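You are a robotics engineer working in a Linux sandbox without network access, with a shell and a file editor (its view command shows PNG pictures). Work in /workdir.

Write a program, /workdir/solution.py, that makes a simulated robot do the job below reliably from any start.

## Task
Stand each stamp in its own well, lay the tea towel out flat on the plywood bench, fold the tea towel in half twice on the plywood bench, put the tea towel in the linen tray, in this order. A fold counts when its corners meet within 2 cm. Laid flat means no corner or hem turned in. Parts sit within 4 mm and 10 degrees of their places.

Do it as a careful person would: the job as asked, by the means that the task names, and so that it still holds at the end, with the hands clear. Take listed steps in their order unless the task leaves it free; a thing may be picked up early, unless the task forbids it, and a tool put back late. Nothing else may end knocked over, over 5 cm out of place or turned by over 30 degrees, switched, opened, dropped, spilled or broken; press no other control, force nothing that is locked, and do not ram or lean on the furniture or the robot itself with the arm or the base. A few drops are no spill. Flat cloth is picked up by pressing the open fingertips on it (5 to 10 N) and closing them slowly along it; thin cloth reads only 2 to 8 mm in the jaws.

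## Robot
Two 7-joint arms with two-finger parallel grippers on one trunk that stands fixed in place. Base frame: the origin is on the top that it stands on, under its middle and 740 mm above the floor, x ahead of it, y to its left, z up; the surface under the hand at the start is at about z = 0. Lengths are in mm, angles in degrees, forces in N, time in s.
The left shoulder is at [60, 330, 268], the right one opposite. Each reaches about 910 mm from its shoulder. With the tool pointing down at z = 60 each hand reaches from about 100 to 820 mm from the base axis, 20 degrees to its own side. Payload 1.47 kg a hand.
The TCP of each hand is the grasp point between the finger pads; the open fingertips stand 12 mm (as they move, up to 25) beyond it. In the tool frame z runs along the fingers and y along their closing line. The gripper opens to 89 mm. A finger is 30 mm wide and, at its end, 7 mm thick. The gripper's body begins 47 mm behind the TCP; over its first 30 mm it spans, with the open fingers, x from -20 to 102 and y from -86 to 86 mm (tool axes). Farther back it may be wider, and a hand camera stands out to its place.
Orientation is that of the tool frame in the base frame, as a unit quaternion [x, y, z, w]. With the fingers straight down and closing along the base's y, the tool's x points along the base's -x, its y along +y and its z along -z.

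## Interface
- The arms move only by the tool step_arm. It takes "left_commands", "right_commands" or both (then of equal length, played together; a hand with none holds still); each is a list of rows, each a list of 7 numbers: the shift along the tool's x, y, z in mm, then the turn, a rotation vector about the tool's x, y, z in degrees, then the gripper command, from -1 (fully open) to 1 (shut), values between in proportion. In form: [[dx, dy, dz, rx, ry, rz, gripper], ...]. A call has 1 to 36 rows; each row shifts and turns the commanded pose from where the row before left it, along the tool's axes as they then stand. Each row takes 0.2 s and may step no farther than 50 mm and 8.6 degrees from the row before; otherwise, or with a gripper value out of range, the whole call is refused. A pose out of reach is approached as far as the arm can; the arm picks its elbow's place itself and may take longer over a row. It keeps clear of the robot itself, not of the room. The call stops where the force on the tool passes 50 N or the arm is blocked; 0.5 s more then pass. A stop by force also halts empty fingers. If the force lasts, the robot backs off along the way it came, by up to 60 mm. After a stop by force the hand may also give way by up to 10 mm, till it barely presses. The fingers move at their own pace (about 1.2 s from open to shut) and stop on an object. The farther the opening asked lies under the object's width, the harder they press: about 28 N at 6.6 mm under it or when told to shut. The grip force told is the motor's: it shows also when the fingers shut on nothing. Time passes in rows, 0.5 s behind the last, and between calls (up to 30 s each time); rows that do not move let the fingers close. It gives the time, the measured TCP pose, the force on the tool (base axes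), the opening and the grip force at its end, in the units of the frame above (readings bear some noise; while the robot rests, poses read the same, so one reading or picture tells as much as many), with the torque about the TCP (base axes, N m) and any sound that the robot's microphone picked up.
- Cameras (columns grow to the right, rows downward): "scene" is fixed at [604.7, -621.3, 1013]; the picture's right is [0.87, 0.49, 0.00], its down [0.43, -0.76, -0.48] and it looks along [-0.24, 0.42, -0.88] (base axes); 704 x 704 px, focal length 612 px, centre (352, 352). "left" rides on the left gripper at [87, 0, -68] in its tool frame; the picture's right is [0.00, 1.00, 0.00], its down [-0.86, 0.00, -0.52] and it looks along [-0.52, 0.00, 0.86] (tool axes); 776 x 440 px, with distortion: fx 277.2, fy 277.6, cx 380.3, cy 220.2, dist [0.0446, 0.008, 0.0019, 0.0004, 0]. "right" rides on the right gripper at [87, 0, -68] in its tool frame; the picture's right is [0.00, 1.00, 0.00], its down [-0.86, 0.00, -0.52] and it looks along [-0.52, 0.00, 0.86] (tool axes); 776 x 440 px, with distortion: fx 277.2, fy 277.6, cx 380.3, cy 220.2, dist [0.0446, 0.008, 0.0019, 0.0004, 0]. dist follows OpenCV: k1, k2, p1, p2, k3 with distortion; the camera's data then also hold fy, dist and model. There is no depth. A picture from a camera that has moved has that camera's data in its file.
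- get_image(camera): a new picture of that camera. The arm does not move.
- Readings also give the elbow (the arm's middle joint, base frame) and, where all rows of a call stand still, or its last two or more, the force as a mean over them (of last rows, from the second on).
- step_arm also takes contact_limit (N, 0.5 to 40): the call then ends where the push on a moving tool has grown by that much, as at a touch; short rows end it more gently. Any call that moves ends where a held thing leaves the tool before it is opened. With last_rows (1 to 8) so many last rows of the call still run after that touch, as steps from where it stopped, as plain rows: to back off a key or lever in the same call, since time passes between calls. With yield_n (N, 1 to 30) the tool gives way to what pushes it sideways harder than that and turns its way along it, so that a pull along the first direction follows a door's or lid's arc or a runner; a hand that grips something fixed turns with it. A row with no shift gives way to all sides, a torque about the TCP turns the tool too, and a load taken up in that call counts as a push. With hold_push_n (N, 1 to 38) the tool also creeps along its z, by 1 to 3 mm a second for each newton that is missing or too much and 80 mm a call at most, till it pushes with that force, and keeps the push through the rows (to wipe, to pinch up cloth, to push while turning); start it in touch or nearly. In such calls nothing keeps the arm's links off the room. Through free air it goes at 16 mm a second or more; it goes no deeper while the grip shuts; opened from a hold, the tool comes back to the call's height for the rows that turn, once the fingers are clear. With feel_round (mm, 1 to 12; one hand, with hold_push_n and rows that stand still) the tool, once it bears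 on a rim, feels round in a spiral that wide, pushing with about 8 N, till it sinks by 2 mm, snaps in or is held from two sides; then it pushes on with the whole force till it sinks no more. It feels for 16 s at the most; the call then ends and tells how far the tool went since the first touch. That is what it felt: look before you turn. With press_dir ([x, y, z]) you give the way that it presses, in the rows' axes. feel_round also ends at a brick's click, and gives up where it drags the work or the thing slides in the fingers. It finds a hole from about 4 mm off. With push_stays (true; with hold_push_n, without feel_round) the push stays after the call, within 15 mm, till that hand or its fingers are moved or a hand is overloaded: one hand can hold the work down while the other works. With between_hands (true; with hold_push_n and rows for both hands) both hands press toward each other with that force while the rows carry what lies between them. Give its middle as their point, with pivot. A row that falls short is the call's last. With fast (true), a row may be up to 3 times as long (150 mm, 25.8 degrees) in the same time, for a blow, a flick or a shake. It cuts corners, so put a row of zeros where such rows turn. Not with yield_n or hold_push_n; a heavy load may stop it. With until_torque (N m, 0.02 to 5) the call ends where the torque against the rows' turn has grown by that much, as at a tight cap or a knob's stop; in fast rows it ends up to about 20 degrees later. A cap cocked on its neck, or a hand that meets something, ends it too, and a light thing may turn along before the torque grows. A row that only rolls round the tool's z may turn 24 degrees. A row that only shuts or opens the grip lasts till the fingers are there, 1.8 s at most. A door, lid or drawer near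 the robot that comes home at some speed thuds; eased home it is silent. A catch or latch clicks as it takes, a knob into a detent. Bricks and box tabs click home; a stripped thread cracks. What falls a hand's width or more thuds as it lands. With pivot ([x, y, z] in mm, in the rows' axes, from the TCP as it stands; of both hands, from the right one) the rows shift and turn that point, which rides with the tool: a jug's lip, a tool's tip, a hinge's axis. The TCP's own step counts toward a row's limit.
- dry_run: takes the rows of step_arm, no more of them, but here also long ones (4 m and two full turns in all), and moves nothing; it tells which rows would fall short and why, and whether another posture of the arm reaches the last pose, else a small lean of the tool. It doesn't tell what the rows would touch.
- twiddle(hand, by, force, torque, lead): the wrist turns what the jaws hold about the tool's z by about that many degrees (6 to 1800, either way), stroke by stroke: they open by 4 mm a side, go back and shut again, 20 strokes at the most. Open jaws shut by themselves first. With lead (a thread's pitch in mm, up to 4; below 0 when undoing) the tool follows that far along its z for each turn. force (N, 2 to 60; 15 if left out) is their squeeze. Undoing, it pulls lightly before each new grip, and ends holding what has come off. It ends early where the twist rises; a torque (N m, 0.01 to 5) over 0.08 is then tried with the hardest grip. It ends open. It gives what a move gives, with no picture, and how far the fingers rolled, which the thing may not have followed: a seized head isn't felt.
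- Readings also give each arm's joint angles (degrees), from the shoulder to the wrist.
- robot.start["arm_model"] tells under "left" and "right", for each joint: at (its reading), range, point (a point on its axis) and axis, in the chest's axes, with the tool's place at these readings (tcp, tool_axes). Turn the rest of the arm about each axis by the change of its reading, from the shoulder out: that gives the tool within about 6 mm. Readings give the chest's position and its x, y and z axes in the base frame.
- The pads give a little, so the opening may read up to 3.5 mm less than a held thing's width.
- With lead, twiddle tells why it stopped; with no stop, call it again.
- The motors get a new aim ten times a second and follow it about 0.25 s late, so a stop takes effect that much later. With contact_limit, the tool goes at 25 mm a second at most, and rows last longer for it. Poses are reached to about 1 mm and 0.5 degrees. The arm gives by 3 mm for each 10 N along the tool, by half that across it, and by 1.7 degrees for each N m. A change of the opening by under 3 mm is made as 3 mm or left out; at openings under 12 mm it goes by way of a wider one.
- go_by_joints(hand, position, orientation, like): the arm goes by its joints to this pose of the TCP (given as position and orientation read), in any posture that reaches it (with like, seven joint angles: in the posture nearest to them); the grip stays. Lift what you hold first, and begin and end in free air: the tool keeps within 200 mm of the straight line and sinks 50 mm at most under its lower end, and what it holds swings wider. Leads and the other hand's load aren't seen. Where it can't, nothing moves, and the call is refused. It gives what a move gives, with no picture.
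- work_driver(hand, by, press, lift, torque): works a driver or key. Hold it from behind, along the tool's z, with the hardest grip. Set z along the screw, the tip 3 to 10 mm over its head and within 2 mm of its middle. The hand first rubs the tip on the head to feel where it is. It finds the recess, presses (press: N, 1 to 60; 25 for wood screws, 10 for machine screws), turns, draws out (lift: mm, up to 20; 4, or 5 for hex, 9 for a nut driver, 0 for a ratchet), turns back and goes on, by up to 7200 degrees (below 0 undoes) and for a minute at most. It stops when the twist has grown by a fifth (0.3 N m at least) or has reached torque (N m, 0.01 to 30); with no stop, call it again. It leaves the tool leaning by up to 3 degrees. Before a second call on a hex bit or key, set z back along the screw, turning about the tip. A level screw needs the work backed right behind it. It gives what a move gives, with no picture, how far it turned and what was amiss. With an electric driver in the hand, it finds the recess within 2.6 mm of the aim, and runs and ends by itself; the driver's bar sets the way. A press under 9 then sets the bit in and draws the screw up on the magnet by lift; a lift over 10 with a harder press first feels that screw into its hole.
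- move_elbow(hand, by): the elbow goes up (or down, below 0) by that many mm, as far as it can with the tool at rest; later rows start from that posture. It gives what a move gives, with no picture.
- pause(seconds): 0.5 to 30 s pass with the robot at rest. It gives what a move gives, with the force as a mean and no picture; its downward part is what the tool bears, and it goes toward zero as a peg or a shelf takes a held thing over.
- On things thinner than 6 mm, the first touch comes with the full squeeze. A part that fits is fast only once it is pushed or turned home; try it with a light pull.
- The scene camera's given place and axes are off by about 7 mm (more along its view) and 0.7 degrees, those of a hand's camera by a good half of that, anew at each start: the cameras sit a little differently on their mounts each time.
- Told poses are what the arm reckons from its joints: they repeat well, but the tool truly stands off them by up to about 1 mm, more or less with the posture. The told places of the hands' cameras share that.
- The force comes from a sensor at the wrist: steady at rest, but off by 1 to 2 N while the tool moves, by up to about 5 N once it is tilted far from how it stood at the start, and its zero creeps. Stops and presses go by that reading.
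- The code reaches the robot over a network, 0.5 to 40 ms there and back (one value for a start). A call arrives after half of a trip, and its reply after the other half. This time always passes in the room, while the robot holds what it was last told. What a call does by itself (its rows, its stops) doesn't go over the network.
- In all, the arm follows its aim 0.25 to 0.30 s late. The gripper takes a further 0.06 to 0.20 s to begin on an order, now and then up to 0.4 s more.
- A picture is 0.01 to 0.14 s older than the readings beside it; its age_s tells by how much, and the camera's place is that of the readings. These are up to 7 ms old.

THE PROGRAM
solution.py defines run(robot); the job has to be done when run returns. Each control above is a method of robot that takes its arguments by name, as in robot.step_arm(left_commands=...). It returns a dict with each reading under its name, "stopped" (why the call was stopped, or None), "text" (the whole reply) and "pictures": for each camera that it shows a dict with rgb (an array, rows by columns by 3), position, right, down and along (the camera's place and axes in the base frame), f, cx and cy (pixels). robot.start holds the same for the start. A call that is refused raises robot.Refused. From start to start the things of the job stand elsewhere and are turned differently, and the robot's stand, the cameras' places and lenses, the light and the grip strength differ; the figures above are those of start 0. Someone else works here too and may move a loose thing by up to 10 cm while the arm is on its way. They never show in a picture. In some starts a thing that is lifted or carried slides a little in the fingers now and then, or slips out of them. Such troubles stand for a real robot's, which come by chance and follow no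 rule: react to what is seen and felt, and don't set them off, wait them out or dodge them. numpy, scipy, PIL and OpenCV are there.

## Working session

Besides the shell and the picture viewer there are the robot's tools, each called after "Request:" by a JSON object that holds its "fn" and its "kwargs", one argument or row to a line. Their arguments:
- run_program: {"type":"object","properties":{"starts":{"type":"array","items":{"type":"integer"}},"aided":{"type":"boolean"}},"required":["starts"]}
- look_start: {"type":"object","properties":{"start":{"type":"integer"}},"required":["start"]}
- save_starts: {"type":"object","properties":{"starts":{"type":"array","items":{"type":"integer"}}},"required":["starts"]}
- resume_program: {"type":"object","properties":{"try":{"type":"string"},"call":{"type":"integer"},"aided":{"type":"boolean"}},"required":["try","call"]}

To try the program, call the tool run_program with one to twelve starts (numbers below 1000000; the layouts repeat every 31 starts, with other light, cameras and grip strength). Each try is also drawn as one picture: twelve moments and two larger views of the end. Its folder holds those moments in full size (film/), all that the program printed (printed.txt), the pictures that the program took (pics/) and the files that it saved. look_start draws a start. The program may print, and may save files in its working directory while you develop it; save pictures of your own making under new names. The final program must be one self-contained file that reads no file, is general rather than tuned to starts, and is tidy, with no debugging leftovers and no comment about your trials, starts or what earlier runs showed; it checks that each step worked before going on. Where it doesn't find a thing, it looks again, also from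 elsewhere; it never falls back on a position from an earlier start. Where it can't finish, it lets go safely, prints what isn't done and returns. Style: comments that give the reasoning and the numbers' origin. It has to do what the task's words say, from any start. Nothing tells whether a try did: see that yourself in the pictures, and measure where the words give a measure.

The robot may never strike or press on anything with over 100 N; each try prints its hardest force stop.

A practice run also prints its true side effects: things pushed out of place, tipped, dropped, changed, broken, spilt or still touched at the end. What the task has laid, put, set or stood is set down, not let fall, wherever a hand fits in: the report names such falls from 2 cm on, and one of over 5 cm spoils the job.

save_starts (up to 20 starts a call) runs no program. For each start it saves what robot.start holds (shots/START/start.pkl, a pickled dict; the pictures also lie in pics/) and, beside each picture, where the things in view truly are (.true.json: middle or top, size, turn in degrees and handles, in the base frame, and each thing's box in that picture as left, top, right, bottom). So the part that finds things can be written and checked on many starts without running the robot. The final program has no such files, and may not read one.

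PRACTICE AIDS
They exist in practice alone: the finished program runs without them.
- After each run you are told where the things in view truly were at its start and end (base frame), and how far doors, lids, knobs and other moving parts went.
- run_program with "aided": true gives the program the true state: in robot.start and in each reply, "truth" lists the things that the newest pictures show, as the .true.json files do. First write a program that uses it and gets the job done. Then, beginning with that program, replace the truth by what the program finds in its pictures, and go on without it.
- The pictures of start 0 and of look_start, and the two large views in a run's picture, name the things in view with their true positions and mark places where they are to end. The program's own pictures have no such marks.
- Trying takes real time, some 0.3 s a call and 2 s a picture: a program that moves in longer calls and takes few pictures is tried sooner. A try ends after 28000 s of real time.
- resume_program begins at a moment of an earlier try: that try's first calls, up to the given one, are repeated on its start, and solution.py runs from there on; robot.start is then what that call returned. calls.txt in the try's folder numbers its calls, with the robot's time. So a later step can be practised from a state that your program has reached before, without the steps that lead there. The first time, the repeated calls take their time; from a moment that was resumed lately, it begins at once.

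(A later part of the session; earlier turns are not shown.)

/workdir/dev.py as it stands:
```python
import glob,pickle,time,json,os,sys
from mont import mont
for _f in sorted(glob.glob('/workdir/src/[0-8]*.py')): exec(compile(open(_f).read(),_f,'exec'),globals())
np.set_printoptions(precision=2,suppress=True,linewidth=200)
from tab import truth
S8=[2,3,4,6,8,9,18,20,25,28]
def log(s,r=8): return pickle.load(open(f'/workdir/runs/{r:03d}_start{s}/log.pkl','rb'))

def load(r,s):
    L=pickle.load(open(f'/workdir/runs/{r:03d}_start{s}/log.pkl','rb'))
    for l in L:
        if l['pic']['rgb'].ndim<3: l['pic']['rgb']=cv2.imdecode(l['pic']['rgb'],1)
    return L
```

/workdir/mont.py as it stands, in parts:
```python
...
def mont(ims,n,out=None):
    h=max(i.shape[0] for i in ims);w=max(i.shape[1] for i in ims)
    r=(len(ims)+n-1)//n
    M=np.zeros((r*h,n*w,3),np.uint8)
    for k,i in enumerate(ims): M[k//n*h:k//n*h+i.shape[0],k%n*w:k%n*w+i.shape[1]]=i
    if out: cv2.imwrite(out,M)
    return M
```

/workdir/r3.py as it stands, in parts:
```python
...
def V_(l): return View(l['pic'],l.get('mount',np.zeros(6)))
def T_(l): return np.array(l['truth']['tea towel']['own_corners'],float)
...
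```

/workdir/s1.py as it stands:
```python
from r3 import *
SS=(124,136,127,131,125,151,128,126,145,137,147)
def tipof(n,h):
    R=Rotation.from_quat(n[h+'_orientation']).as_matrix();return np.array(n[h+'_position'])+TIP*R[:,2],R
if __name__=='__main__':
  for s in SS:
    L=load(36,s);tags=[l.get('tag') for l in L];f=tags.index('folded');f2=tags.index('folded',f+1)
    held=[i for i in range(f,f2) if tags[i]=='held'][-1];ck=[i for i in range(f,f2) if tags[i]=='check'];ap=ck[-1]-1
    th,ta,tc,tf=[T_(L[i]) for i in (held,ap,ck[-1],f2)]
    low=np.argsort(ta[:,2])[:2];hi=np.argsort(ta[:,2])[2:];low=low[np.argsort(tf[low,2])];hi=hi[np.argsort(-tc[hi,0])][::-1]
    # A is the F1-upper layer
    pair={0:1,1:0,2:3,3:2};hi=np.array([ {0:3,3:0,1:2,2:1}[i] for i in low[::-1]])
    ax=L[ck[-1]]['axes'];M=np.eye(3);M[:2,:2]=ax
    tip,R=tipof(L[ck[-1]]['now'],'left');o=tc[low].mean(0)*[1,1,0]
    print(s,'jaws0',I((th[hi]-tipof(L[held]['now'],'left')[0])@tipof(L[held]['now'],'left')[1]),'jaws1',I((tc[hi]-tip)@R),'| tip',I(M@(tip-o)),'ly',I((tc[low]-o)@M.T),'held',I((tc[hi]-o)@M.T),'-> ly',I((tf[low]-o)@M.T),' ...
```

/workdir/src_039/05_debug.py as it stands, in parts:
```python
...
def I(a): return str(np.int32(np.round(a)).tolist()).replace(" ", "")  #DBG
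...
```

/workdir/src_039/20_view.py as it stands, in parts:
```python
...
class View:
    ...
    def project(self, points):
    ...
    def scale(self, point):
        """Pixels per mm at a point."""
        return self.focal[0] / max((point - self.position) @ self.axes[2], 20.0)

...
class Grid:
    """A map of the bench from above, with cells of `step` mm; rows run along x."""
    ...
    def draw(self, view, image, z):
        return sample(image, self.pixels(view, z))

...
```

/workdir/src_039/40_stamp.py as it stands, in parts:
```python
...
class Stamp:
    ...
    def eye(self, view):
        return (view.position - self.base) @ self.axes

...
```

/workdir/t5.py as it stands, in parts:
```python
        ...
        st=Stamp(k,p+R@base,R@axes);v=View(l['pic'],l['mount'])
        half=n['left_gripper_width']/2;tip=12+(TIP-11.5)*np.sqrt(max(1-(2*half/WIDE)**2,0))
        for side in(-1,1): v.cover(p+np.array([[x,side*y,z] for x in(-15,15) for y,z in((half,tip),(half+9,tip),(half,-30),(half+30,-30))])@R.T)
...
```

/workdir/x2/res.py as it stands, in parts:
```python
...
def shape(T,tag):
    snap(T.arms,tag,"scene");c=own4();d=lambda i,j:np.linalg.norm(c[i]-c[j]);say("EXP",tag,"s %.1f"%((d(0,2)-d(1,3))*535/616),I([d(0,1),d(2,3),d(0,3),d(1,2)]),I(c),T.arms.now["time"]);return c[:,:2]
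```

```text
EXP tucked [103,5] [8,31] true [63,6]
flat? inf 24 False 0.71 [-316,-59,-57,-263] 103.0
EXP hang slant 21.5
flat? 64.5 35 True 1.0 [23,-412,-421,16] 175.9
flat? 5.5 35 False 1.0 [-21,-458,-466,-29] 209.1
EXP slant 20.5 true 23.4 [437,437,305,305] [[-1,-2],[0,0],[0,1],[-1,3]] 209.1
EXP slant -3.2 true -1.0 [431,437,310,305] [[-2,-2],[-2,-2],[0,-1],[-2,4]] 236.2
EXP hang slant 7.0
EXP apex 10 [[-20,162],[-24,-148]] true [[-1,-1],[-1,2]]
   over [-37,-13] 5
EXP lay [0,2] better [5,-1] 296.6
EXP apex 10 [[-15,162],[-30,-148]] true [[-1,-1],[-1,2]]
   over [-35,-10] 5
EXP lay [5,-1] better [7,-2] 306.6
EXP F1 left [-2,1,2] right [7,-1,-1]
EXP F1seen [333,219] fold [3,-2] true-est [[5,0],[0,-1]] [0,-6,3] [-2,10,-1]
EXP apex 6 [[-278,103],[-289,-113]] true [[-4,0],[-3,-6]]
   over [[27,5],[26,5]] slid -3.4
EXP lay [0,2] better [-12,3] 404.1
EXP apex 6 [[-274,103],[-296,-113]] true [[-5,-1],[-3,-7]]
   over [[14,7],[14,7]] slid -3.8
EXP lay [-12,3] better [-24,4] 412.5
EXP apex 6 [[-269,102],[-300,-112]] true [[-5,0],[-3,-6]]
   over [[2,7],[1,7]] slid -5.0
EXP lay [-24,4] better [-26,5] 420.8
EXP F2 D [2,6,-2] A [-44,6,8] B [-79,-10,5] MAX 82
TROUBLE 2 the tea towel doesn't lie folded 444.7
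flat? inf None False 0.25 [-239,-206,-284,-283] 461.4
EXP tug [130,-60] [8,130] 1 [0 1 0 0 0 0 0] 0 0
flat? inf None False 0.22 [-234,-185,-230,-234] 487.3
Traceback (most recent call last):
  File "solution.py", line 2461, in run
    try: return job(robot)  #DBG
                ~~~^^^^^^^
  File "solution.py", line 2446, in job
    fault = TowelJob(cloth, [stamps.board, stamps.holder.box]).run()
  File "solution.py", line 2414, in run
    steps[done]()
    ~~~~~~~~~~~^^
  File "solution.py", line 2296, in fold_once
    seen, far, near = self.spread()
                      ~~~~~~~~~~~^^
  File "solution.py", line 2251, in spread
    self.tug(seen)
    ~~~~~~~~^^^^^^
  File "solution.py", line 2172, in tug
    along = unit(np.subtract(*places[column, shown[column]][[-1, 0]]))
                              ~~~~~~~~~~~~~~~~~~~~~~~~~~~~~^^^^^^^^^
IndexError: index -1 is out of bounds for axis 0 with size 0

start 45: the program ran to its end; ended at 640 s after 289 calls; force stops 0; side effects: printed towel is still touched; picture: runs/039_start45/film.png
truly, at the start (base frame, mm): round stamp middle [597.0, 425.0, 35.0], turned -170.0 degrees; square stamp middle [498.0, 267.0, 35.0], turned 125.0 degrees; triangle stamp middle [595.0, 371.0, 35.0], turned 7.0 degrees; hexagon stamp middle [565.0, 182.0, 35.0], turned -81.0 degrees; oblong stamp middle [494.0, 357.0, 35.0], turned -175.0 degrees; oval stamp middle [469.0, 145.0, 26.0], turned -47.0 degrees; diamond stamp middle [496.0, 209.0, 35.0], turned -166.0 degrees; pentagon stamp middle [507.0, 498.0, 13.0], turned 147.0 degrees; tea towel middle [384.0, -41.0, 13.0], its own corners [[536.0, -31.0, 1.0], [485.0, 60.0, 39.0], [229.0, 9.0, 1.0], [269.0, -107.0, 1.0]], 39% lying open; plywood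 bench top [236.0, -40.0, 0.0], turned 90.0 degrees; linen tray top [456.0, -316.0, 4.0], turned 94.0 degrees; stamp holder middle [386.0, 305.0, 18.0], turned 90.0 degrees; stamp board middle [456.0, 305.0, 5.0], turned 90.0 degrees; linen tray middle [456.0, -316.0, 13.0], turned 94.0 degrees
truly, at the end (base frame, mm): round stamp middle [597.0, 425.0, 35.0], turned -170.0 degrees; square stamp middle [498.0, 267.0, 35.0], turned 125.0 degrees; triangle stamp middle [595.0, 371.0, 35.0], turned 7.0 degrees; hexagon stamp middle [565.0, 182.0, 35.0], turned -81.0 degrees; oblong stamp middle [494.0, 357.0, 35.0], turned -175.0 degrees; oval stamp middle [519.0, 164.0, 26.0], turned 46.0 degrees; diamond stamp middle [496.0, 209.0, 35.0], turned -166.0 degrees; pentagon stamp middle [507.0, 498.0, 13.0], turned 147.0 degrees; tea towel middle [548.0, -97.0, 6.0], its own corners [[595.0, 97.0, 18.0], [586.0, -172.0, 1.0], [606.0, -233.0, 10.0], [427.0, -153.0, 11.0]], 57% lying open; plywood bench top [236.0, -40.0, 0.0], turned 90.0 degrees; linen tray top [465.0, -346.0, 4.0], turned 91.0 degrees; linen tray middle [465.0, -346.0, 13.0], turned 91.0 degrees; stamp board middle [456.0, 305.0, 5.0], turned 90.0 degrees
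flat? inf 7 False 0.39 [-164,-216,-472,-432] 81.5
EXP tug [29,19] [-12,129] 2 [0 2 3 0 0 1 0] 2 0
flat? inf 13 False 0.58 [-166,-222,-488,-436] 107.8
EXP tucked [41,-9] [1,17] true [49,-8]
flat? inf 19 False 0.74 [-302,-52,-48,-236] 163.9
TROUBLE 0 the fingers didn't get hold of the tea towel 198.2
flat? inf 14 True 0.61 [-236,-38,-32,-156] 221.2
EXP tucked [25,32] [0,0] true [-32,88]
flat? inf 18 False 0.75 [-48,-270,-266,-46] 265.2
TROUBLE 0 the tea towel didn't slide to the edge 289.1
flat? inf 12 False 0.63 [-42,-204,-194,-42] 306.6
EXP tucked [1,8] [27,34] true [-44,-35]
flat? inf 14 False 0.72 [-224,-36,-48,-198] 349.7
TROUBLE 0 the fingers didn't get hold of the tea towel 384.1
flat? inf 10 False 0.57 [-214,-36,-28,-122] 408.1
EXP tucked [-109,-109] [8,8] true [1,-47]
flat? inf 11 False 0.55 [-372,-106,-224,-352] 452.9
EXP tug [3,63] [130,-3] 0 [4 0 1 2 3 2 1] 1 1
flat? inf 14 False 0.6 [-310,-122,-74,-314] 482.5
EXP tug [-85,213] [130,-9] 0 [4 0 3 3 2 1 0] 1 1
flat? inf 9 True 0.53 [-132,-136,-58,-246] 507.3
EXP tug [32,217] [116,-58] 0 [3 0 3 3 1 1 0] 1 0
flat? inf 4 True 0.44 [-24,-90,-60,-208] 536.0
EXP tug [-163,163] [-140,42] 0 [1 0 1 0 0 0 0] 1 0
flat? inf 6 False 0.54 [-154,-208,-154,-356] 557.7
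EXP tug [24,6] [87,-97] 0 [4 0 3 1 0 1 0] 1 1
TROUBLE 0 the fingers didn't get hold of the tea towel 570.4
flat? inf 6 False 0.54 [-154,-208,-154,-356] 590.8
EXP tug [35,113] [87,-97] 0 [4 0 3 1 0 1 0] 1 1
flat? inf 14 True 0.58 [-118,-116,-94,-276] 621.4
EXP tug [52,173] [107,-74] 0 [4 0 3 4 2 1 0] 1 1
TIMEOUT

start 48: the program ran to its end; ended at 643 s after 289 calls; force stops 1, the hardest at 50 N; side effects: none; picture: runs/039_start48/film.png
truly, at the start (base frame, mm): round stamp middle [558.0, 288.0, 35.0], turned 86.0 degrees; square stamp middle [580.0, 96.0, 35.0], turned 111.0 degrees; triangle stamp middle [576.0, 235.0, 35.0], turned 90.0 degrees; hexagon stamp middle [523.0, 44.0, 26.0], turned 26.0 degrees; oblong stamp middle [511.0, 240.0, 35.0], turned 90.0 degrees; oval stamp middle [522.0, 111.0, 35.0], turned 0.0 degrees; diamond stamp middle [567.0, 179.0, 35.0], turned -60.0 degrees; pentagon stamp middle [511.0, 285.0, 35.0], turned 89.0 degrees; tea towel middle [395.0, -147.0, 11.0], its own corners [[545.0, -127.0, 1.0], [492.0, -44.0, 37.0], [242.0, -115.0, 1.0], [285.0, -222.0, 1.0]], 41% lying open; plywood bench top [236.0, -140.0, 0.0], turned 90.0 degrees; linen tray top [437.0, -484.0, 4.0], turned 89.0 degrees; stamp holder middle [386.0, 205.0, 18.0], turned 90.0 degrees; stamp board middle [456.0, 205.0, 5.0], turned 90.0 degrees
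truly, at the end (base frame, mm): round stamp middle [558.0, 288.0, 35.0], turned 86.0 degrees; square stamp middle [580.0, 96.0, 35.0], turned 111.0 degrees; triangle stamp middle [576.0, 235.0, 35.0], turned 90.0 degrees; hexagon stamp middle [268.0, 68.0, 13.0], turned 87.0 degrees; oblong stamp middle [511.0, 240.0, 35.0], turned 90.0 degrees; oval stamp middle [522.0, 111.0, 35.0], turned 0.0 degrees; diamond stamp middle [567.0, 179.0, 35.0], turned -60.0 degrees; pentagon stamp middle [511.0, 285.0, 35.0], turned 89.0 degrees; tea towel middle [432.0, -463.0, 9.0], its own corners [[531.0, -396.0, 15.0], [533.0, -389.0, 8.0], [539.0, -395.0, 6.0], [542.0, -398.0, 5.0]], 26% lying open; plywood bench top [236.0, -140.0, 0.0], turned 90.0 degrees; linen tray top [438.0, -478.0, 4.0], turned 89.0 degrees; stamp holder middle [386.0, 205.0, 18.0], turned 90.0 degrees; stamp board middle [456.0, 205.0, 5.0], turned 90.0 degrees; linen tray middle [438.0, -478.0, 13.0], turned 89.0 degrees
flat? inf 9 False 0.41 [-110,-164,-414,-370] 55.5
EXP tucked [109,4] [8,30] true [66,7]
flat? inf 25 False 0.74 [-286,-38,-72,-252] 99.9
EXP tucked [-52,-52] [8,8] true [-99,97]
TROUBLE 0 the fingers didn't get hold of the tea towel 115.8
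flat? inf 24 False 0.72 [-286,-38,-88,-254] 135.8
EXP tucked [-52,-52] [8,8] true [-99,96]
flat? inf 15 False 0.72 [-40,-260,-284,-86] 180.5
EXP hang slant 15.7
flat? 57.9 35 True 1.0 [-426,12,23,-408] 258.1
flat? 6.0 35 False 1.0 [-476,-38,-20,-458] 286.2
EXP slant 22.7 true 23.1 [437,437,304,313] [[0,0],[-2,-1],[3,-2],[3,4]] 286.2
EXP slant 2.6 true -1.8 [434,431,307,314] [[-1,-1],[-2,0],[0,1],[2,4]] 311.8
EXP hang slant 2.9
EXP apex 10 [[-25,155],[-16,-156]] true [[1,-1],[-4,0]]
   over [-10,-21] 5
EXP lay [0,2] better [-3,3] 371.2
EXP F1 left [1,1,1] right [-3,0,2]
EXP F1seen [330,220] fold [-4,-2] true-est [[4,1],[-1,0]] [-1,1,1] [0,-3,2]
EXP apex 6 [[-285,103],[-285,-112]] true [[4,1],[4,-2]]
   over [[-2,-3],[-6,-2]] slid 1.0
EXP lay [0,2] better [1,2] 470.6
EXP F2 D [0,-3,-2] A [8,-2,1] B [3,-2,11] MAX 13
EXP F2seen [219,160] [10, 3, 12, 8, 10, 8] true-est [[-1,-4],[0,1],[0,-7],[-3,-6]] 5
EXP T D [4,-2,-1] A [-6,7,2] B [-8,0,9] MAX 15
EXP in tray 6 [-14.  -36.9 -25.  -11.7]
TIMEOUT
```

```bash
cd /workdir; cat s2.py; cat > t1.py <<'E'
from r3 import *
from s1 import tipof
r=int(sys.argv[1])
for s in map(int,sys.argv[2:]):
    L=load(r,s);tags=[l.get('tag') for l in L]
    if tags.count('folded')<2: continue
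    f=tags.index('folded');f2=tags.index('folded',f+1)
    held=[i for i in range(f,f2) if tags[i]=='held'][-1];ck=[i for i in range(f,f2) if tags[i]=='check'];ap=ck[-1]-1
    ta,tf=T_(L[ap]),T_(L[f2])
    low=np.argsort(ta[:,2])[:2];low=low[np.argsort(tf[low,2])];hi=np.array([ {0:3,3:0,1:2,2:1}[i] for i in low[::-1]])
    ax=L[ck[-1]]['axes'];M=np.eye(3);M[:2,:2]=ax
    print(s)
    for i in [held]+ck+[j for j in range(f,f2) if tags[j]=='taut']+[f2]:
        t=T_(L[i]);tip,R=tipof(L[i]['now'],'left');o=t[low].mean(0)*[1,1,0];n=L[i]['now']
        print('  ',tags[i],'jaws',I((t[hi]-tip)@R),'tip',I(M@(tip-o)),'ly',I((t[low]-o)@M.T),'held',I((t[hi]-o)@M.T),'top',L[i]['truth']['tea towel']['top_z'],'w',n['left_gripper_width'],n['right_gripper_width'],'F',I(n['left_force']),I(n['right_force']))
E
python3 t1.py 39 58 51 37 43 49 55 53 32 34 48
```

```text
from dev import *
# s2.py run start:tag:k:cam ... -> zoomed crops
ims=[];r=int(sys.argv[1])
cache={}
for a in sys.argv[2:]:
    s,tag,k,cam=a.split(':');L=cache.setdefault(s,None) or load(r,int(s));cache[s]=L
    l=[l for l in L if l.get('tag')==tag and l['cam'][0]==cam][int(k)];im=l['pic']['rgb'][...,::-1];v=View(l['pic'],l.get('mount',np.zeros(6)));t=l['truth'].get('tea towel')
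    c=np.array(t['own_corners'],float);p=v.project(c);m=np.int32(v.project(np.array(t['centre'],float)[None])[0]*0.6+0.4*np.median(p,0));w=int(160*v.scale(np.array(t['centre'],float)))
    M=np.array([[240/w,0,240-m[0]*240/w],[0,240/w,200-m[1]*240/w]]);im=cv2.warpAffine(np.ascontiguousarray(im),M,(480,400),flags=cv2.INTER_CUBIC)
    if cam!='s':
        for i,q in enumerate(p@M[:,:2].T+M[:,2]): cv2.circle(im,tuple(np.int32(q).tolist()),2,(0,0,255),-1)
    cv2.putText(im,a,(3,14),0,.5,(255,0,0));ims.append(im)
mont(ims,4,'v/a.jpg')
58
   held jaws [[-7,0,-27],[-5,-1,-24]] tip [-269,-163,1] ly [[0,-6,1],[0,6,5]] held [[-272,-139,17],[-273,-142,14]] top 19.0 w 2.4 3.3 F [1,-3,2] [1,3,2]
   check jaws [[-9,1,-27],[-4,0,-24]] tip [-31,-36,31] ly [[-1,-6,1],[1,6,5]] held [[-43,-14,44],[-40,-19,45]] top 46.0 w 2.4 2.7 F [0,-9,1] [0,10,0]
   check jaws [[-9,1,-27],[-3,1,-24]] tip [-26,-29,32] ly [[-2,-6,1],[2,6,5]] held [[-37,-6,45],[-34,-11,47]] top 47.0 w 2.4 2.7 F [2,-8,1] [-2,8,0]
   check jaws [[-9,1,-27],[-3,0,-24]] tip [-27,-25,32] ly [[-3,-5,1],[3,5,5]] held [[-38,-2,45],[-35,-7,47]] top 47.0 w 2.4 2.7 F [3,-7,0] [-3,8,0]
   taut jaws [[-8,2,-27],[-4,0,-24]] tip [-25,-25,30] ly [[-4,-5,1],[4,5,4]] held [[-36,-2,43],[-33,-8,44]] top 44.0 w 2.4 3.3 F [4,-7,0] [-4,8,0]
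   folded jaws [[-63,61,95],[-62,57,96]] tip [-53,-1,130] ly [[-4,-5,1],[4,5,4]] held [[-7,5,9],[-10,2,10]] top 21.0 w 69.6 69.9 F [0,0,0] [0,1,0]
51
   held jaws [[-7,0,-31],[-3,0,-15]] tip [-306,58,2] ly [[-2,3,1],[2,-3,3]] held [[-293,81,19],[-300,69,10]] top 19.0 w 2.5 2.9 F [1,-3,2] [1,3,2]
   check jaws [[-12,0,-31],[-2,0,-15]] tip [-25,-20,33] ly [[-1,3,1],[1,-3,3]] held [[-23,11,46],[-23,-7,42]] top 47.0 w 2.5 2.5 F [0,-13,0] [1,13,0]
   check jaws [[-15,0,-31],[-2,0,-15]] tip [-35,-18,33] ly [[-1,3,1],[1,-3,4]] held [[-32,14,44],[-33,-6,42]] top 49.0 w 2.5 2.5 F [-1,-13,0] [2,13,0]
   check jaws [[-15,1,-30],[-2,0,-14]] tip [-45,-18,33] ly [[-1,3,1],[1,-3,4]] held [[-42,14,43],[-43,-6,41]] top 49.0 w 2.5 2.5 F [-2,-14,0] [3,13,0]
   taut jaws [[-16,1,-30],[-3,0,-15]] tip [-44,-18,30] ly [[0,3,1],[0,-3,4]] held [[-41,15,40],[-43,-5,38]] top 45.0 w 2.5 2.5 F [-3,-14,0] [4,14,0]
   folded jaws [[-80,5,91],[-64,-23,99]] tip [-39,14,130] ly [[0,3,1],[0,-3,4]] held [[-54,8,9],[-82,-7,20]] top 34.0 w 69.9 69.9 F [0,0,0] [0,0,0]
37
   held jaws [[-7,1,-31],[-8,0,-21]] tip [-309,8,0] ly [[0,3,1],[0,-3,5]] held [[-301,33,19],[-301,25,12]] top 19.0 w 2.4 2.4 F [0,-3,0] [0,4,2]
   check jaws [[-9,0,-32],[-6,-1,-20]] tip [-26,-27,34] ly [[0,3,1],[0,-3,4]] held [[-26,3,50],[-27,-8,44]] top 50.0 w 2.4 2.4 F [-1,-14,0] [0,15,0]
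   check jaws [[-10,0,-32],[-7,-1,-20]] tip [-28,-26,34] ly [[0,3,1],[0,-3,4]] held [[-29,4,49],[-30,-7,43]] top 49.0 w 2.4 2.4 F [-1,-16,0] [1,17,0]
   taut jaws [[-10,0,-32],[-7,-1,-20]] tip [-24,-25,31] ly [[0,3,1],[0,-3,4]] held [[-25,5,46],[-25,-6,40]] top 46.0 w 2.4 2.4 F [-2,-18,0] [2,18,0]
   folded jaws [[-58,137,90],[-54,121,91]] tip [-101,13,130] ly [[0,3,1],[0,-3,3]] held [[17,5,3],[2,-1,8]] top 20.0 w 70.1 70.1 F [0,0,0] [0,0,0]
43
   held jaws [[-3,0,-25],[0,0,-26]] tip [-303,-32,3] ly [[-1,-3,1],[1,3,3]] held [[-301,-12,17],[-304,-11,17]] top 19.0 w 2.9 2.4 F [-1,-4,3] [0,3,1]
   check jaws [[-5,1,-25],[1,-1,-25]] tip [-27,-31,34] ly [[-2,-3,1],[2,3,3]] held [[-28,-9,47],[-28,-13,52]] top 52.0 w 2.4 2.4 F [-1,-17,1] [-1,16,0]
   check jaws [[-5,0,-25],[1,0,-25]] tip [-36,-30,34] ly [[-2,-3,1],[2,3,3]] held [[-38,-9,48],[-37,-13,53]] top 53.0 w 2.9 2.4 F [0,-19,0] [-1,18,1]
   check jaws [[-5,0,-24],[2,0,-25]] tip [-45,-29,34] ly [[-2,-3,1],[2,3,3]] held [[-47,-8,48],[-46,-12,53]] top 53.0 w 2.9 2.4 F [0,-20,1] [-1,20,1]
   taut jaws [[-5,1,-25],[1,-1,-25]] tip [-45,-27,32] ly [[-3,-4,1],[3,4,3]] held [[-46,-6,45],[-46,-10,50]] top 50.0 w 2.9 2.4 F [0,-22,1] [-1,21,1]
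   folded jaws [[-48,151,97],[-51,127,91]] tip [-126,2,132] ly [[-2,-3,1],[2,3,3]] held [[9,-5,4],[-15,-3,10]] top 30.0 w 69.5 70.4 F [-1,-1,0] [0,0,0]
49
   held jaws [[1,1,-30],[2,0,-17]] tip [-299,26,2] ly [[5,8,1],[-5,-8,12]] held [[-296,50,20],[-298,40,12]] top 20.0 w 2.8 2.8 F [1,-2,2] [1,4,3]
   check jaws [[-1,0,-30],[3,-1,-17]] tip [-22,-16,33] ly [[6,9,1],[-6,-9,12]] held [[-19,6,53],[-20,-6,47]] top 53.0 w 2.5 2.5 F [0,-12,0] [0,13,0]
   check jaws [[-2,0,-29],[3,-1,-17]] tip [-30,-15,33] ly [[5,9,1],[-5,-9,12]] held [[-27,7,52],[-29,-5,47]] top 52.0 w 2.5 2.5 F [-1,-13,0] [1,14,0]
   taut jaws [[-2,0,-29],[3,-1,-17]] tip [-22,-14,30] ly [[5,9,1],[-5,-9,12]] held [[-20,8,49],[-21,-4,44]] top 49.0 w 2.5 2.5 F [-2,-14,0] [2,15,0]
   folded jaws [[-48,124,94],[-30,118,91]] tip [-97,34,129] ly [[5,8,1],[-5,-8,11]] held [[9,9,9],[6,-2,24]] top 30.0 w 69.2 70.0 F [0,1,-1] [-1,0,0]
55
   held jaws [[-11,0,-29],[-10,-1,-31]] tip [-310,-33,0] ly [[0,-1,1],[0,1,2]] held [[-300,-9,17],[-301,-7,17]] top 21.0 w 2.4 2.4 F [1,-1,0] [2,4,2]
   check jaws [[-13,1,-29],[-11,0,-31]] tip [-28,-29,34] ly [[0,-2,1],[0,2,2]] held [[-33,0,45],[-34,0,48]] top 48.0 w 2.4 2.4 F [1,-10,0] [0,12,1]
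   check jaws [[-13,0,-29],[-12,0,-30]] tip [-40,-28,34] ly [[0,-2,1],[0,2,2]] held [[-45,2,45],[-45,2,47]] top 47.0 w 2.4 2.4 F [1,-11,0] [1,13,1]
   taut jaws [[-14,1,-29],[-11,-1,-30]] tip [-33,-28,30] ly [[0,-2,1],[0,2,2]] held [[-38,2,41],[-39,1,44]] top 44.0 w 2.4 2.4 F [2,-11,0] [0,14,1]
   folded jaws [[-68,10,86],[-75,-2,87]] tip [-37,11,130] ly [[0,-2,1],[0,2,2]] held [[-43,0,20],[-56,2,17]] top 38.0 w 70.4 70.4 F [1,2,0] [0,0,1]
53
   held jaws [[-9,-1,-27],[-8,-1,-23]] tip [-315,-3,2] ly [[1,5,1],[-1,-5,6]] held [[-305,19,17],[-306,16,14]] top 19.0 w 2.4 2.4 F [0,-2,2] [0,2,1]
   check jaws [[-13,0,-29],[-7,-1,-23]] tip [-25,-25,33] ly [[1,5,1],[-1,-5,6]] held [[-27,4,44],[-27,-4,44]] top 44.0 w 2.4 2.4 F [-1,-14,0] [0,13,0]
   taut jaws [[-13,0,-29],[-7,-1,-23]] tip [-25,-25,30] ly [[1,4,1],[-1,-4,5]] held [[-27,5,41],[-27,-4,41]] top 41.0 w 2.4 2.4 F [-2,-15,0] [1,14,0]
   folded jaws [[-69,56,97],[-63,41,94]] tip [-24,15,129] ly [[1,4,1],[-1,-4,3]] held [[13,3,3],[-1,-1,12]] top 27.0 w 70.4 70.0 F [0,0,0] [0,-1,0]
32
   held jaws [[-3,0,-23],[-1,-1,-26]] tip [-288,-101,0] ly [[-1,-3,1],[1,3,3]] held [[-289,-82,13],[-291,-80,14]] top 18.0 w 2.8 2.8 F [1,-3,1] [1,2,3]
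   check jaws [[-5,2,-23],[0,1,-25]] tip [-28,-35,33] ly [[-1,-3,1],[1,3,3]] held [[-31,-16,46],[-31,-18,51]] top 51.0 w 2.3 2.3 F [2,-12,0] [0,12,1]
   check jaws [[-4,1,-22],[0,1,-25]] tip [-25,-31,34] ly [[-3,-3,1],[3,3,3]] held [[-29,-12,46],[-28,-13,51]] top 51.0 w 2.3 2.3 F [4,-13,0] [-2,13,1]
   taut jaws [[-4,2,-24],[0,0,-25]] tip [-19,-31,30] ly [[-3,-3,1],[3,3,3]] held [[-23,-11,44],[-22,-13,48]] top 48.0 w 2.3 2.3 F [5,-14,0] [-2,14,1]
   folded jaws [[-65,45,100],[-66,44,98]] tip [-27,6,130] ly [[-2,-3,1],[2,3,3]] held [[3,-6,7],[2,-4,8]] top 23.0 w 69.7 69.9 F [1,0,0] [0,0,1]
34
   held jaws [[-2,1,-29],[1,0,-16]] tip [-305,27,2] ly [[0,2,1],[0,-2,4]] held [[-300,49,19],[-304,40,11]] top 19.0 w 2.5 2.5 F [1,-4,1] [1,4,3]
   check jaws [[-3,0,-29],[3,-1,-15]] tip [-29,-25,35] ly [[1,3,1],[-1,-3,4]] held [[-27,-2,53],[-28,-16,47]] top 53.0 w 2.5 2.5 F [-1,-14,0] [1,14,0]
   check jaws [[-2,0,-30],[3,0,-16]] tip [-40,-24,34] ly [[1,3,1],[-1,-3,4]] held [[-38,-2,53],[-39,-15,47]] top 53.0 w 2.5 2.5 F [-2,-16,0] [2,16,0]
   check jaws [[-2,0,-29],[3,0,-15]] tip [-49,-25,34] ly [[1,2,1],[-1,-2,4]] held [[-47,-3,53],[-48,-16,47]] top 53.0 w 2.5 2.5 F [-2,-17,0] [2,17,0]
   taut jaws [[-2,0,-29],[3,0,-16]] tip [-42,-26,31] ly [[1,3,1],[-1,-3,4]] held [[-39,-3,50],[-40,-16,44]] top 50.0 w 2.5 2.5 F [-3,-19,0] [3,18,0]
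   folded jaws [[-72,50,88],[-68,14,105]] tip [-74,13,131] ly [[1,3,1],[-1,-3,3]] held [[-44,3,11],[-80,-13,8]] top 40.0 w 70.0 70.0 F [0,-1,0] [0,0,0]
48
   held jaws [[-1,1,-23],[-2,0,-26]] tip [-308,-19,2] ly [[0,-1,1],[0,1,2]] held [[-307,0,16],[-306,3,17]] top 23.0 w 2.9 2.4 F [-1,-3,2] [0,2,1]
   check jaws [[-3,1,-23],[-2,0,-25]] tip [-23,-28,33] ly [[0,-2,1],[0,2,2]] held [[-22,-10,47],[-23,-9,49]] top 49.0 w 2.9 2.4 F [-1,-12,-1] [1,12,1]
   taut jaws [[-2,1,-23],[-2,0,-26]] tip [-18,-29,29] ly [[0,-1,1],[0,1,2]] held [[-18,-11,44],[-19,-9,46]] top 46.0 w 2.9 2.4 F [0,-13,-1] [0,13,1]
   folded jaws [[-70,46,97],[-64,40,90]] tip [-20,11,128] ly [[0,-1,1],[0,1,3]] held [[8,0,4],[3,0,14]] top 28.0 w 69.1 70.1 F [-1,1,-1] [1,-1,0]
```

```bash
cd /workdir && grep "EXP taut" runs/039_start{51,34,43,55,48}/notes.txt; cat > t2.py <<'E'
from r3 import *
ims=[];r=int(sys.argv[1])
for s in map(int,sys.argv[2:]):
    L=load(r,s);tags=[l.get('tag') for l in L];f=tags.index('folded');f2=tags.index('folded',f+1)
    ck=[i for i in range(f,f2) if tags[i]=='check']
    for i in (ck[0]-1,ck[0],f2-1,f2):
        l=L[i];im=np.ascontiguousarray(l['pic']['rgb'][...,::-1]);v=V_(l);t=l['truth']['tea towel'];c=np.array(t['centre'],float)
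        m=v.project(c[None])[0];w=max(175*v.scale(c),110) if l['cam']=='scene' else 300
        if l['cam']!='scene': m=np.array([388,220])
        M=np.array([[240/w,0,240-m[0]*240/w],[0,240/w,180-m[1]*240/w]]);im=cv2.warpAffine(im,M,(480,360),flags=cv2.INTER_CUBIC).astype(np.float32)
        im=np.uint8(np.clip(im+1.5*(im-cv2.GaussianBlur(im,(0,0),8))-25,0,255))
        cv2.putText(im,'%s %s'%(s,tags[i]),(3,14),0,.5,(255,0,0));ims.append(im)
mont(ims,4,'v/a.jpg')
E
python3 t2.py 39 51 34 43 55 48
```

```text
runs/039_start51/notes.txt:EXP taut [[22,-6],[23,-4]]
runs/039_start34/notes.txt:EXP taut [[22,-5],[23,-3]]
runs/039_start43/notes.txt:EXP taut [[24,0],[23,2]]
runs/039_start55/notes.txt:EXP taut [[23,1],[23,2]]
runs/039_start48/notes.txt:EXP taut [[23,-1],[23,1]]
```

View /workdir/v/a.jpg

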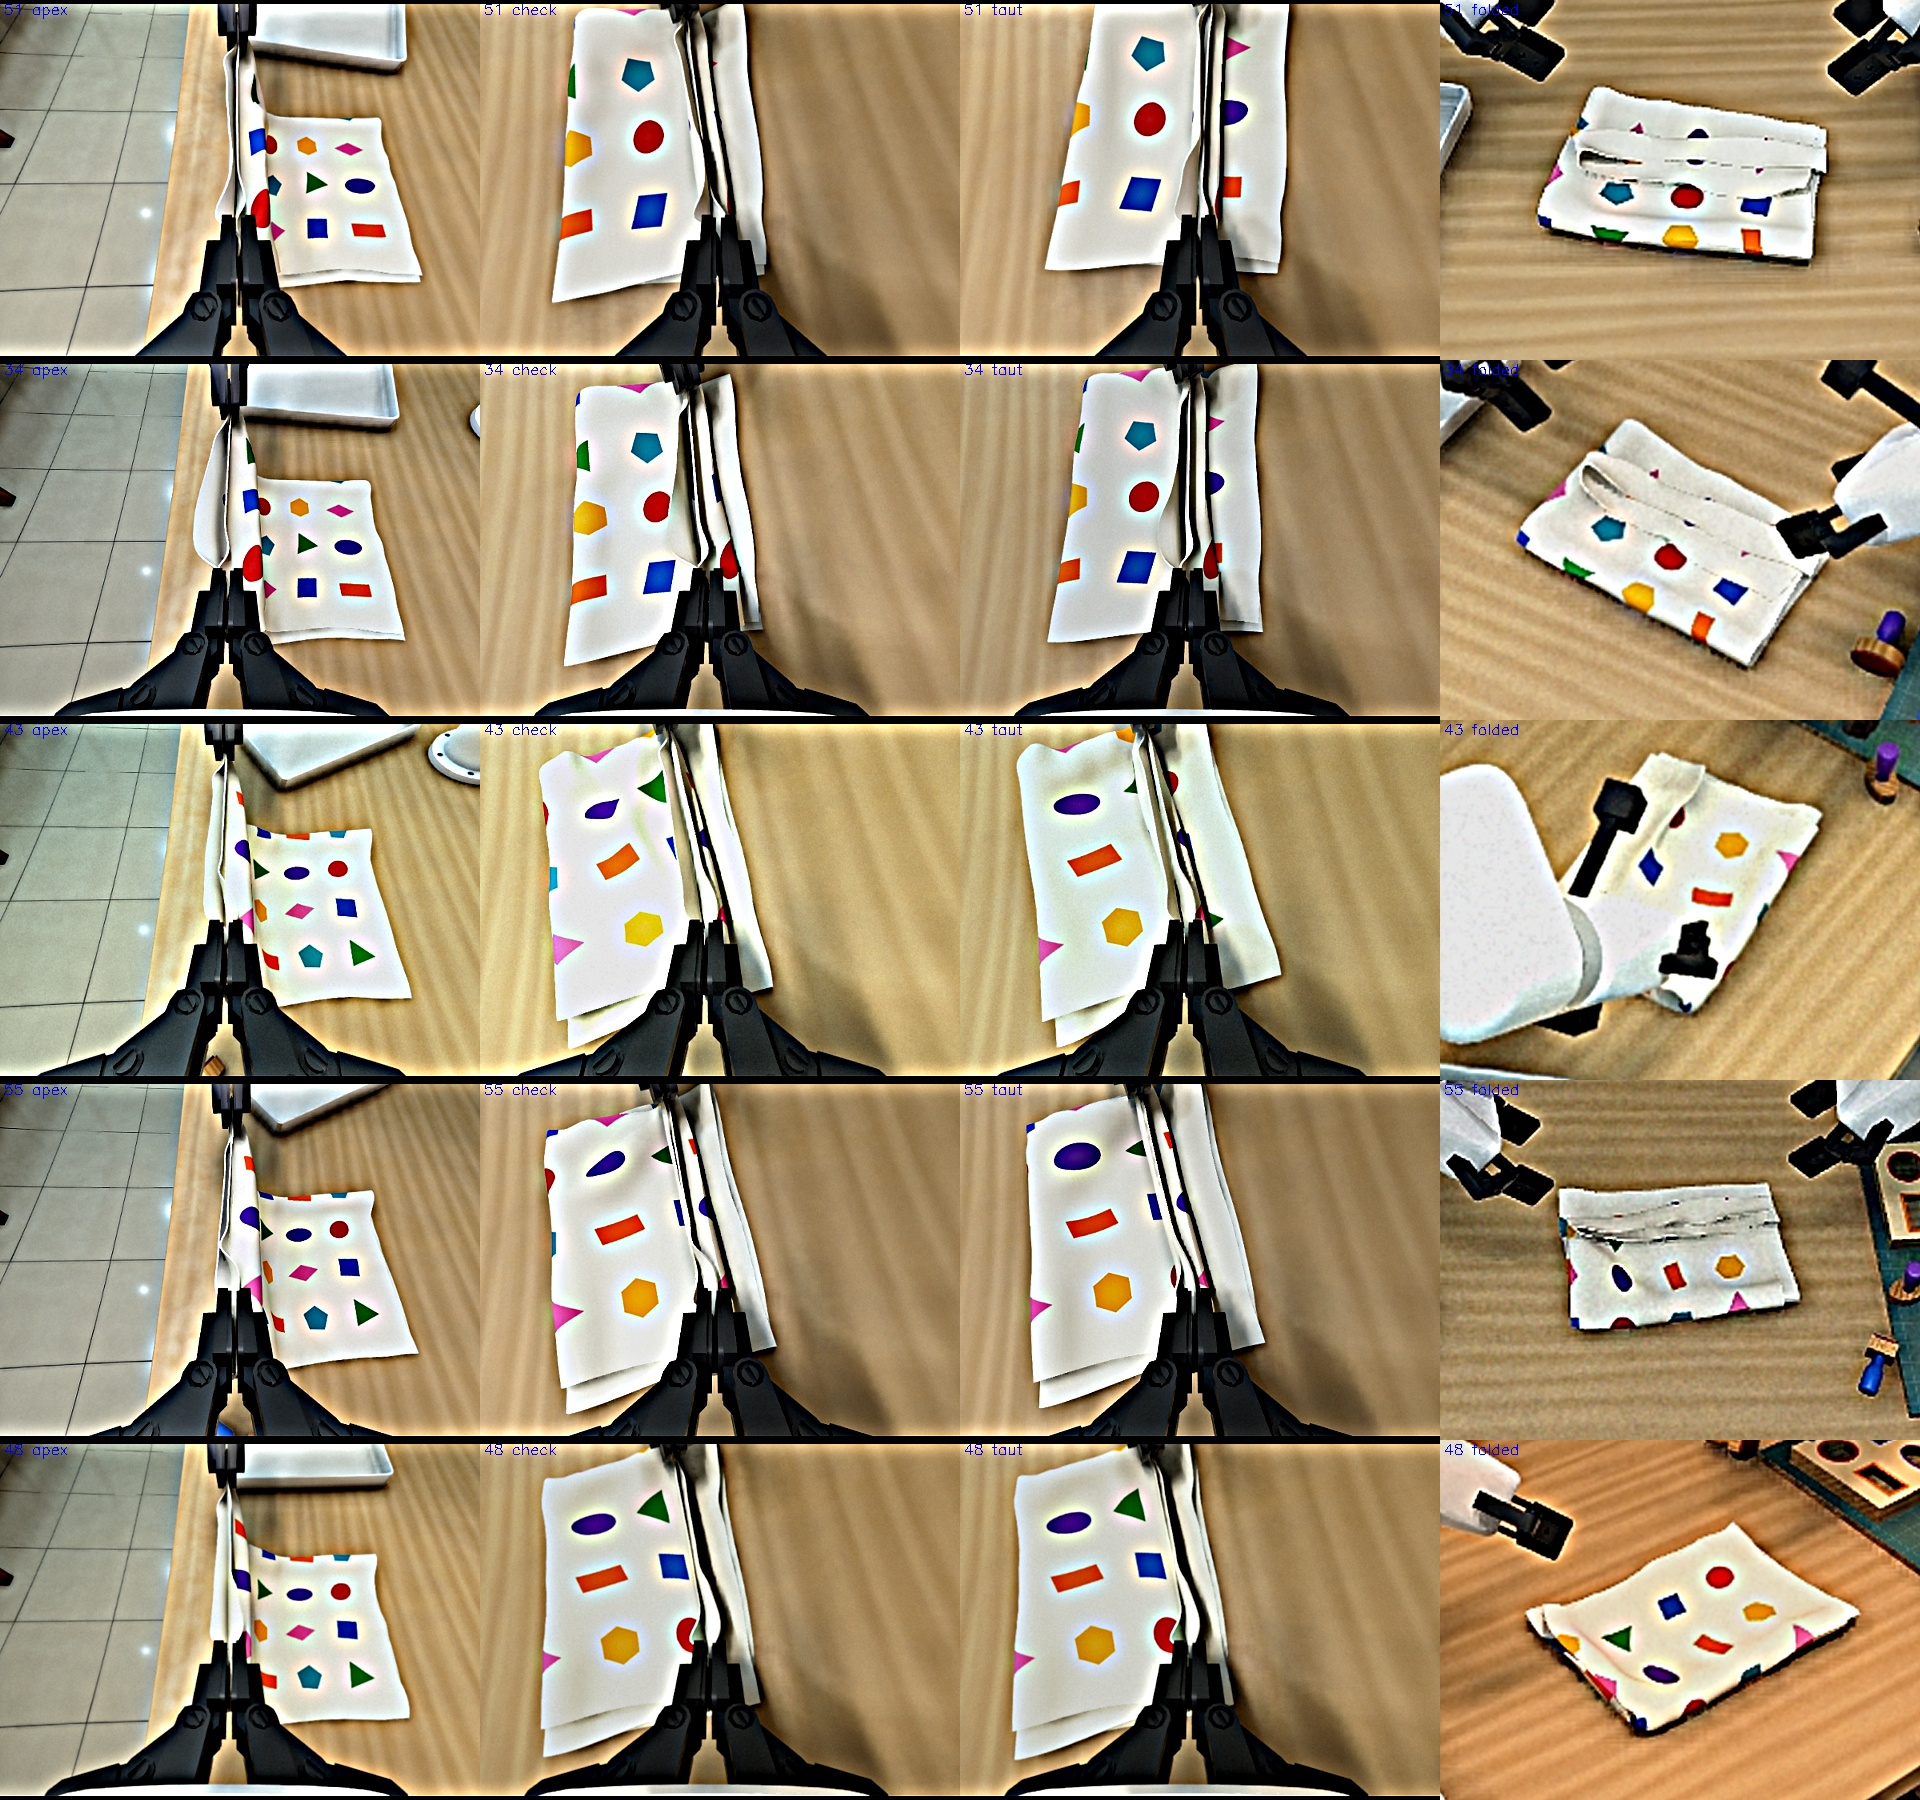

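```bash
cd /workdir && cat > t3.py <<'E'
from r3 import *
ims=[];r=int(sys.argv[1])
for a in sys.argv[2:]:
    s,rng=a.split(':');L=load(r,int(s));S=[l for l in L if l.get('tag')=='S'];lo,hi=map(int,rng.split('-'))
    b=[t for m in L for n_,t in m['truth'].items() if n_=='stamp board'][0];F=(b.get('centre') or b['top'])[0]+199
    for k in range(lo,min(hi+1,len(S))):
        l=S[k];t=l['truth']['tea towel'];m=np.array([F-190,t['centre'][1]]);G=Grid(m-240,m+240,480/380)
        v=V_(l);im=G.draw(v,v.rgb,2.);im=np.clip(im+2.0*(im-cv2.GaussianBlur(im,(0,0),5))-25,0,255);im=np.ascontiguousarray(np.uint8(im)[::-1,::-1,::-1])
        def P(c): p=(np.array(c[:2])-G.low)/G.step;return int(im.shape[1]-1-p[1]),int(im.shape[0]-1-p[0])
        for i,c in enumerate(t['own_corners']): cv2.circle(im,P(c),3,(0,0,255),-1);cv2.putText(im,'%d:%d'%(i,c[2]),P(c),0,.4,(0,0,255))
        cv2.putText(im,'%s/%d t%d'%(s,k,l['now']['time']),(3,14),0,.5,(255,0,0));ims.append(im)
mont(ims,5,'v/a.jpg')
E
python3 t3.py 39 39:2-11 55:1-6 48:1-3 45:2-2; awk '/EXP F2 D/{f=1} f' runs/039_start58/notes.txt | cut -c1-230 | head -24
```

```text
EXP F2 D [-8,-10,-3] A [-11,0,5] B [-14,-3,6] MAX 15
     t 525.9 #248 l[379.4, 173.6, 241.1, -273.9, -0.1, 0.1] w76.8 F[0.0, 0.3, 0.2] E[-17, 309, 555] r[427.2, -171.8, 266.4, -111.2, -0.0, 0.1] w75.9 F[-0.2, 0.2, -0.1] E[23, -303, 562] 
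     t 527.6 #249 l[388.7, 194.7, 267.8, -258.5, -0.1, 0.0] w80.7 F[0.1, 0.2, 0.0] E[-22, 300, 552] r[405.5, -289.2, 318.2, -151.6, 0.1, 0.1] w81.6 F[-0.2, 0.3, 0.0] E[-24, -284, 549] 
     elbow right 55 [-24.8, -284.0, 549.9] [-25.0, -285.1, 550.0] [-0.8 -0.3  0.8  0.1  0.2  0.3  0. ] 528.5
     t 530.4 #251 l[400.0, 220.0, 299.8, -240.0, -0.0, 0.0] w87.9 F[-0.1, 0.1, 0.1] E[-21, 294, 552] r[379.8, -430.1, 380.2, -200.0, 0.1, -0.0] w88.8 F[-0.2, 0.2, 0.1] E[-9, -267, 551] 
     elbow left -59 [-21.0, 294.0, 552.0] [-10.0, 336.9, 556.9] [ 0.1  0.2 -0.6  0.1 -0.1  0.   0. ] 531.6
     t 533.5 #253 l[505.5, 74.6, 339.8, -270.0, 15.9, 0.1] w87.9 F[-0.5, 0.2, 0.1] E[112, 307, 559] 
     pic 51 left
  TRUTH F2 (0.27, 21.0, [[315, 136, 4], [326, 130, 1], [329, 139, 10], [325, 141, 9]])
     t 536.6 #255 l[400.0, 220.0, 299.8, -240.0, 0.0, -0.1] w87.9 F[0.0, 0.1, 0.4] E[-10, 344, 557] 
     t 540.1 #256 r[447.6, 80.6, 210.1, -155.7, -0.1, 0.3] w79.5 F[-0.4, 0.1, 0.0] E[223, -275, 510] 
     short time: 540.1 left_position: [400.4, 219.7, 299.1] left_orientation: [0.866, -0.501, 0.002, -0.001] left_force: [0.0, 0.3, 0.4] left_torque: [-0.05, 0.02, 0.01] left_gripper_width: 87.9 left_gripper_for
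     t 541.1 #257 r[448.0, 81.6, 209.2, -155.2, -0.1, -0.2] w79.5 F[-0.2, 0.5, 0.3] E[222, -277, 510] 
TROUBLE 2 the right arm fell short 541.1
     pic 52 scene
  TRUTH trouble (0.27, 21.0, [[315, 136, 4], [326, 130, 1], [329, 139, 10], [325, 141, 9]])
     elbow right -81 [222.9, -277.1, 510.9] [187.0, -248.0, 525.1] [-0.2 -0.2 -0.2 -0.1  0.1  0.   0. ] 542.4
     t 546.4 #260 r[379.4, -430.2, 379.8, -200.0, 0.0, -0.0] w88.8 F[-0.4, 0.1, 0.1] E[-28, -326, 551] 
     t 548.3 #261 l[505.4, 74.3, 340.0, -270.0, 16.0, 0.0] w87.9 F[-0.1, 0.2, 0.4] E[113, 306, 560] 
     pic 53 left
  TRUTH F2 (0.27, 21.0, [[315, 136, 4], [326, 130, 1], [329, 139, 10], [325, 141, 9]])
     t 551.5 #263 l[399.8, 220.0, 299.8, -240.0, 0.0, 0.0] w87.9 F[-0.2, 0.0, 0.3] E[-7, 352, 557] 
     t 554.8 #264 r[447.7, 81.5, 210.4, -155.6, -0.1, 0.1] w79.5 F[-0.4, 0.0, 0.0] E[188, -249, 524] 
     short time: 554.8 left_position: [399.7, 219.6, 299.1] left_orientation: [0.865, -0.502, 0.002, 0.001] left_force: [0.0, 0.1, 0.2] left_torque: [-0.01, 0.0, 0.01] left_gripper_width: 87.9 left_gripper_force
```

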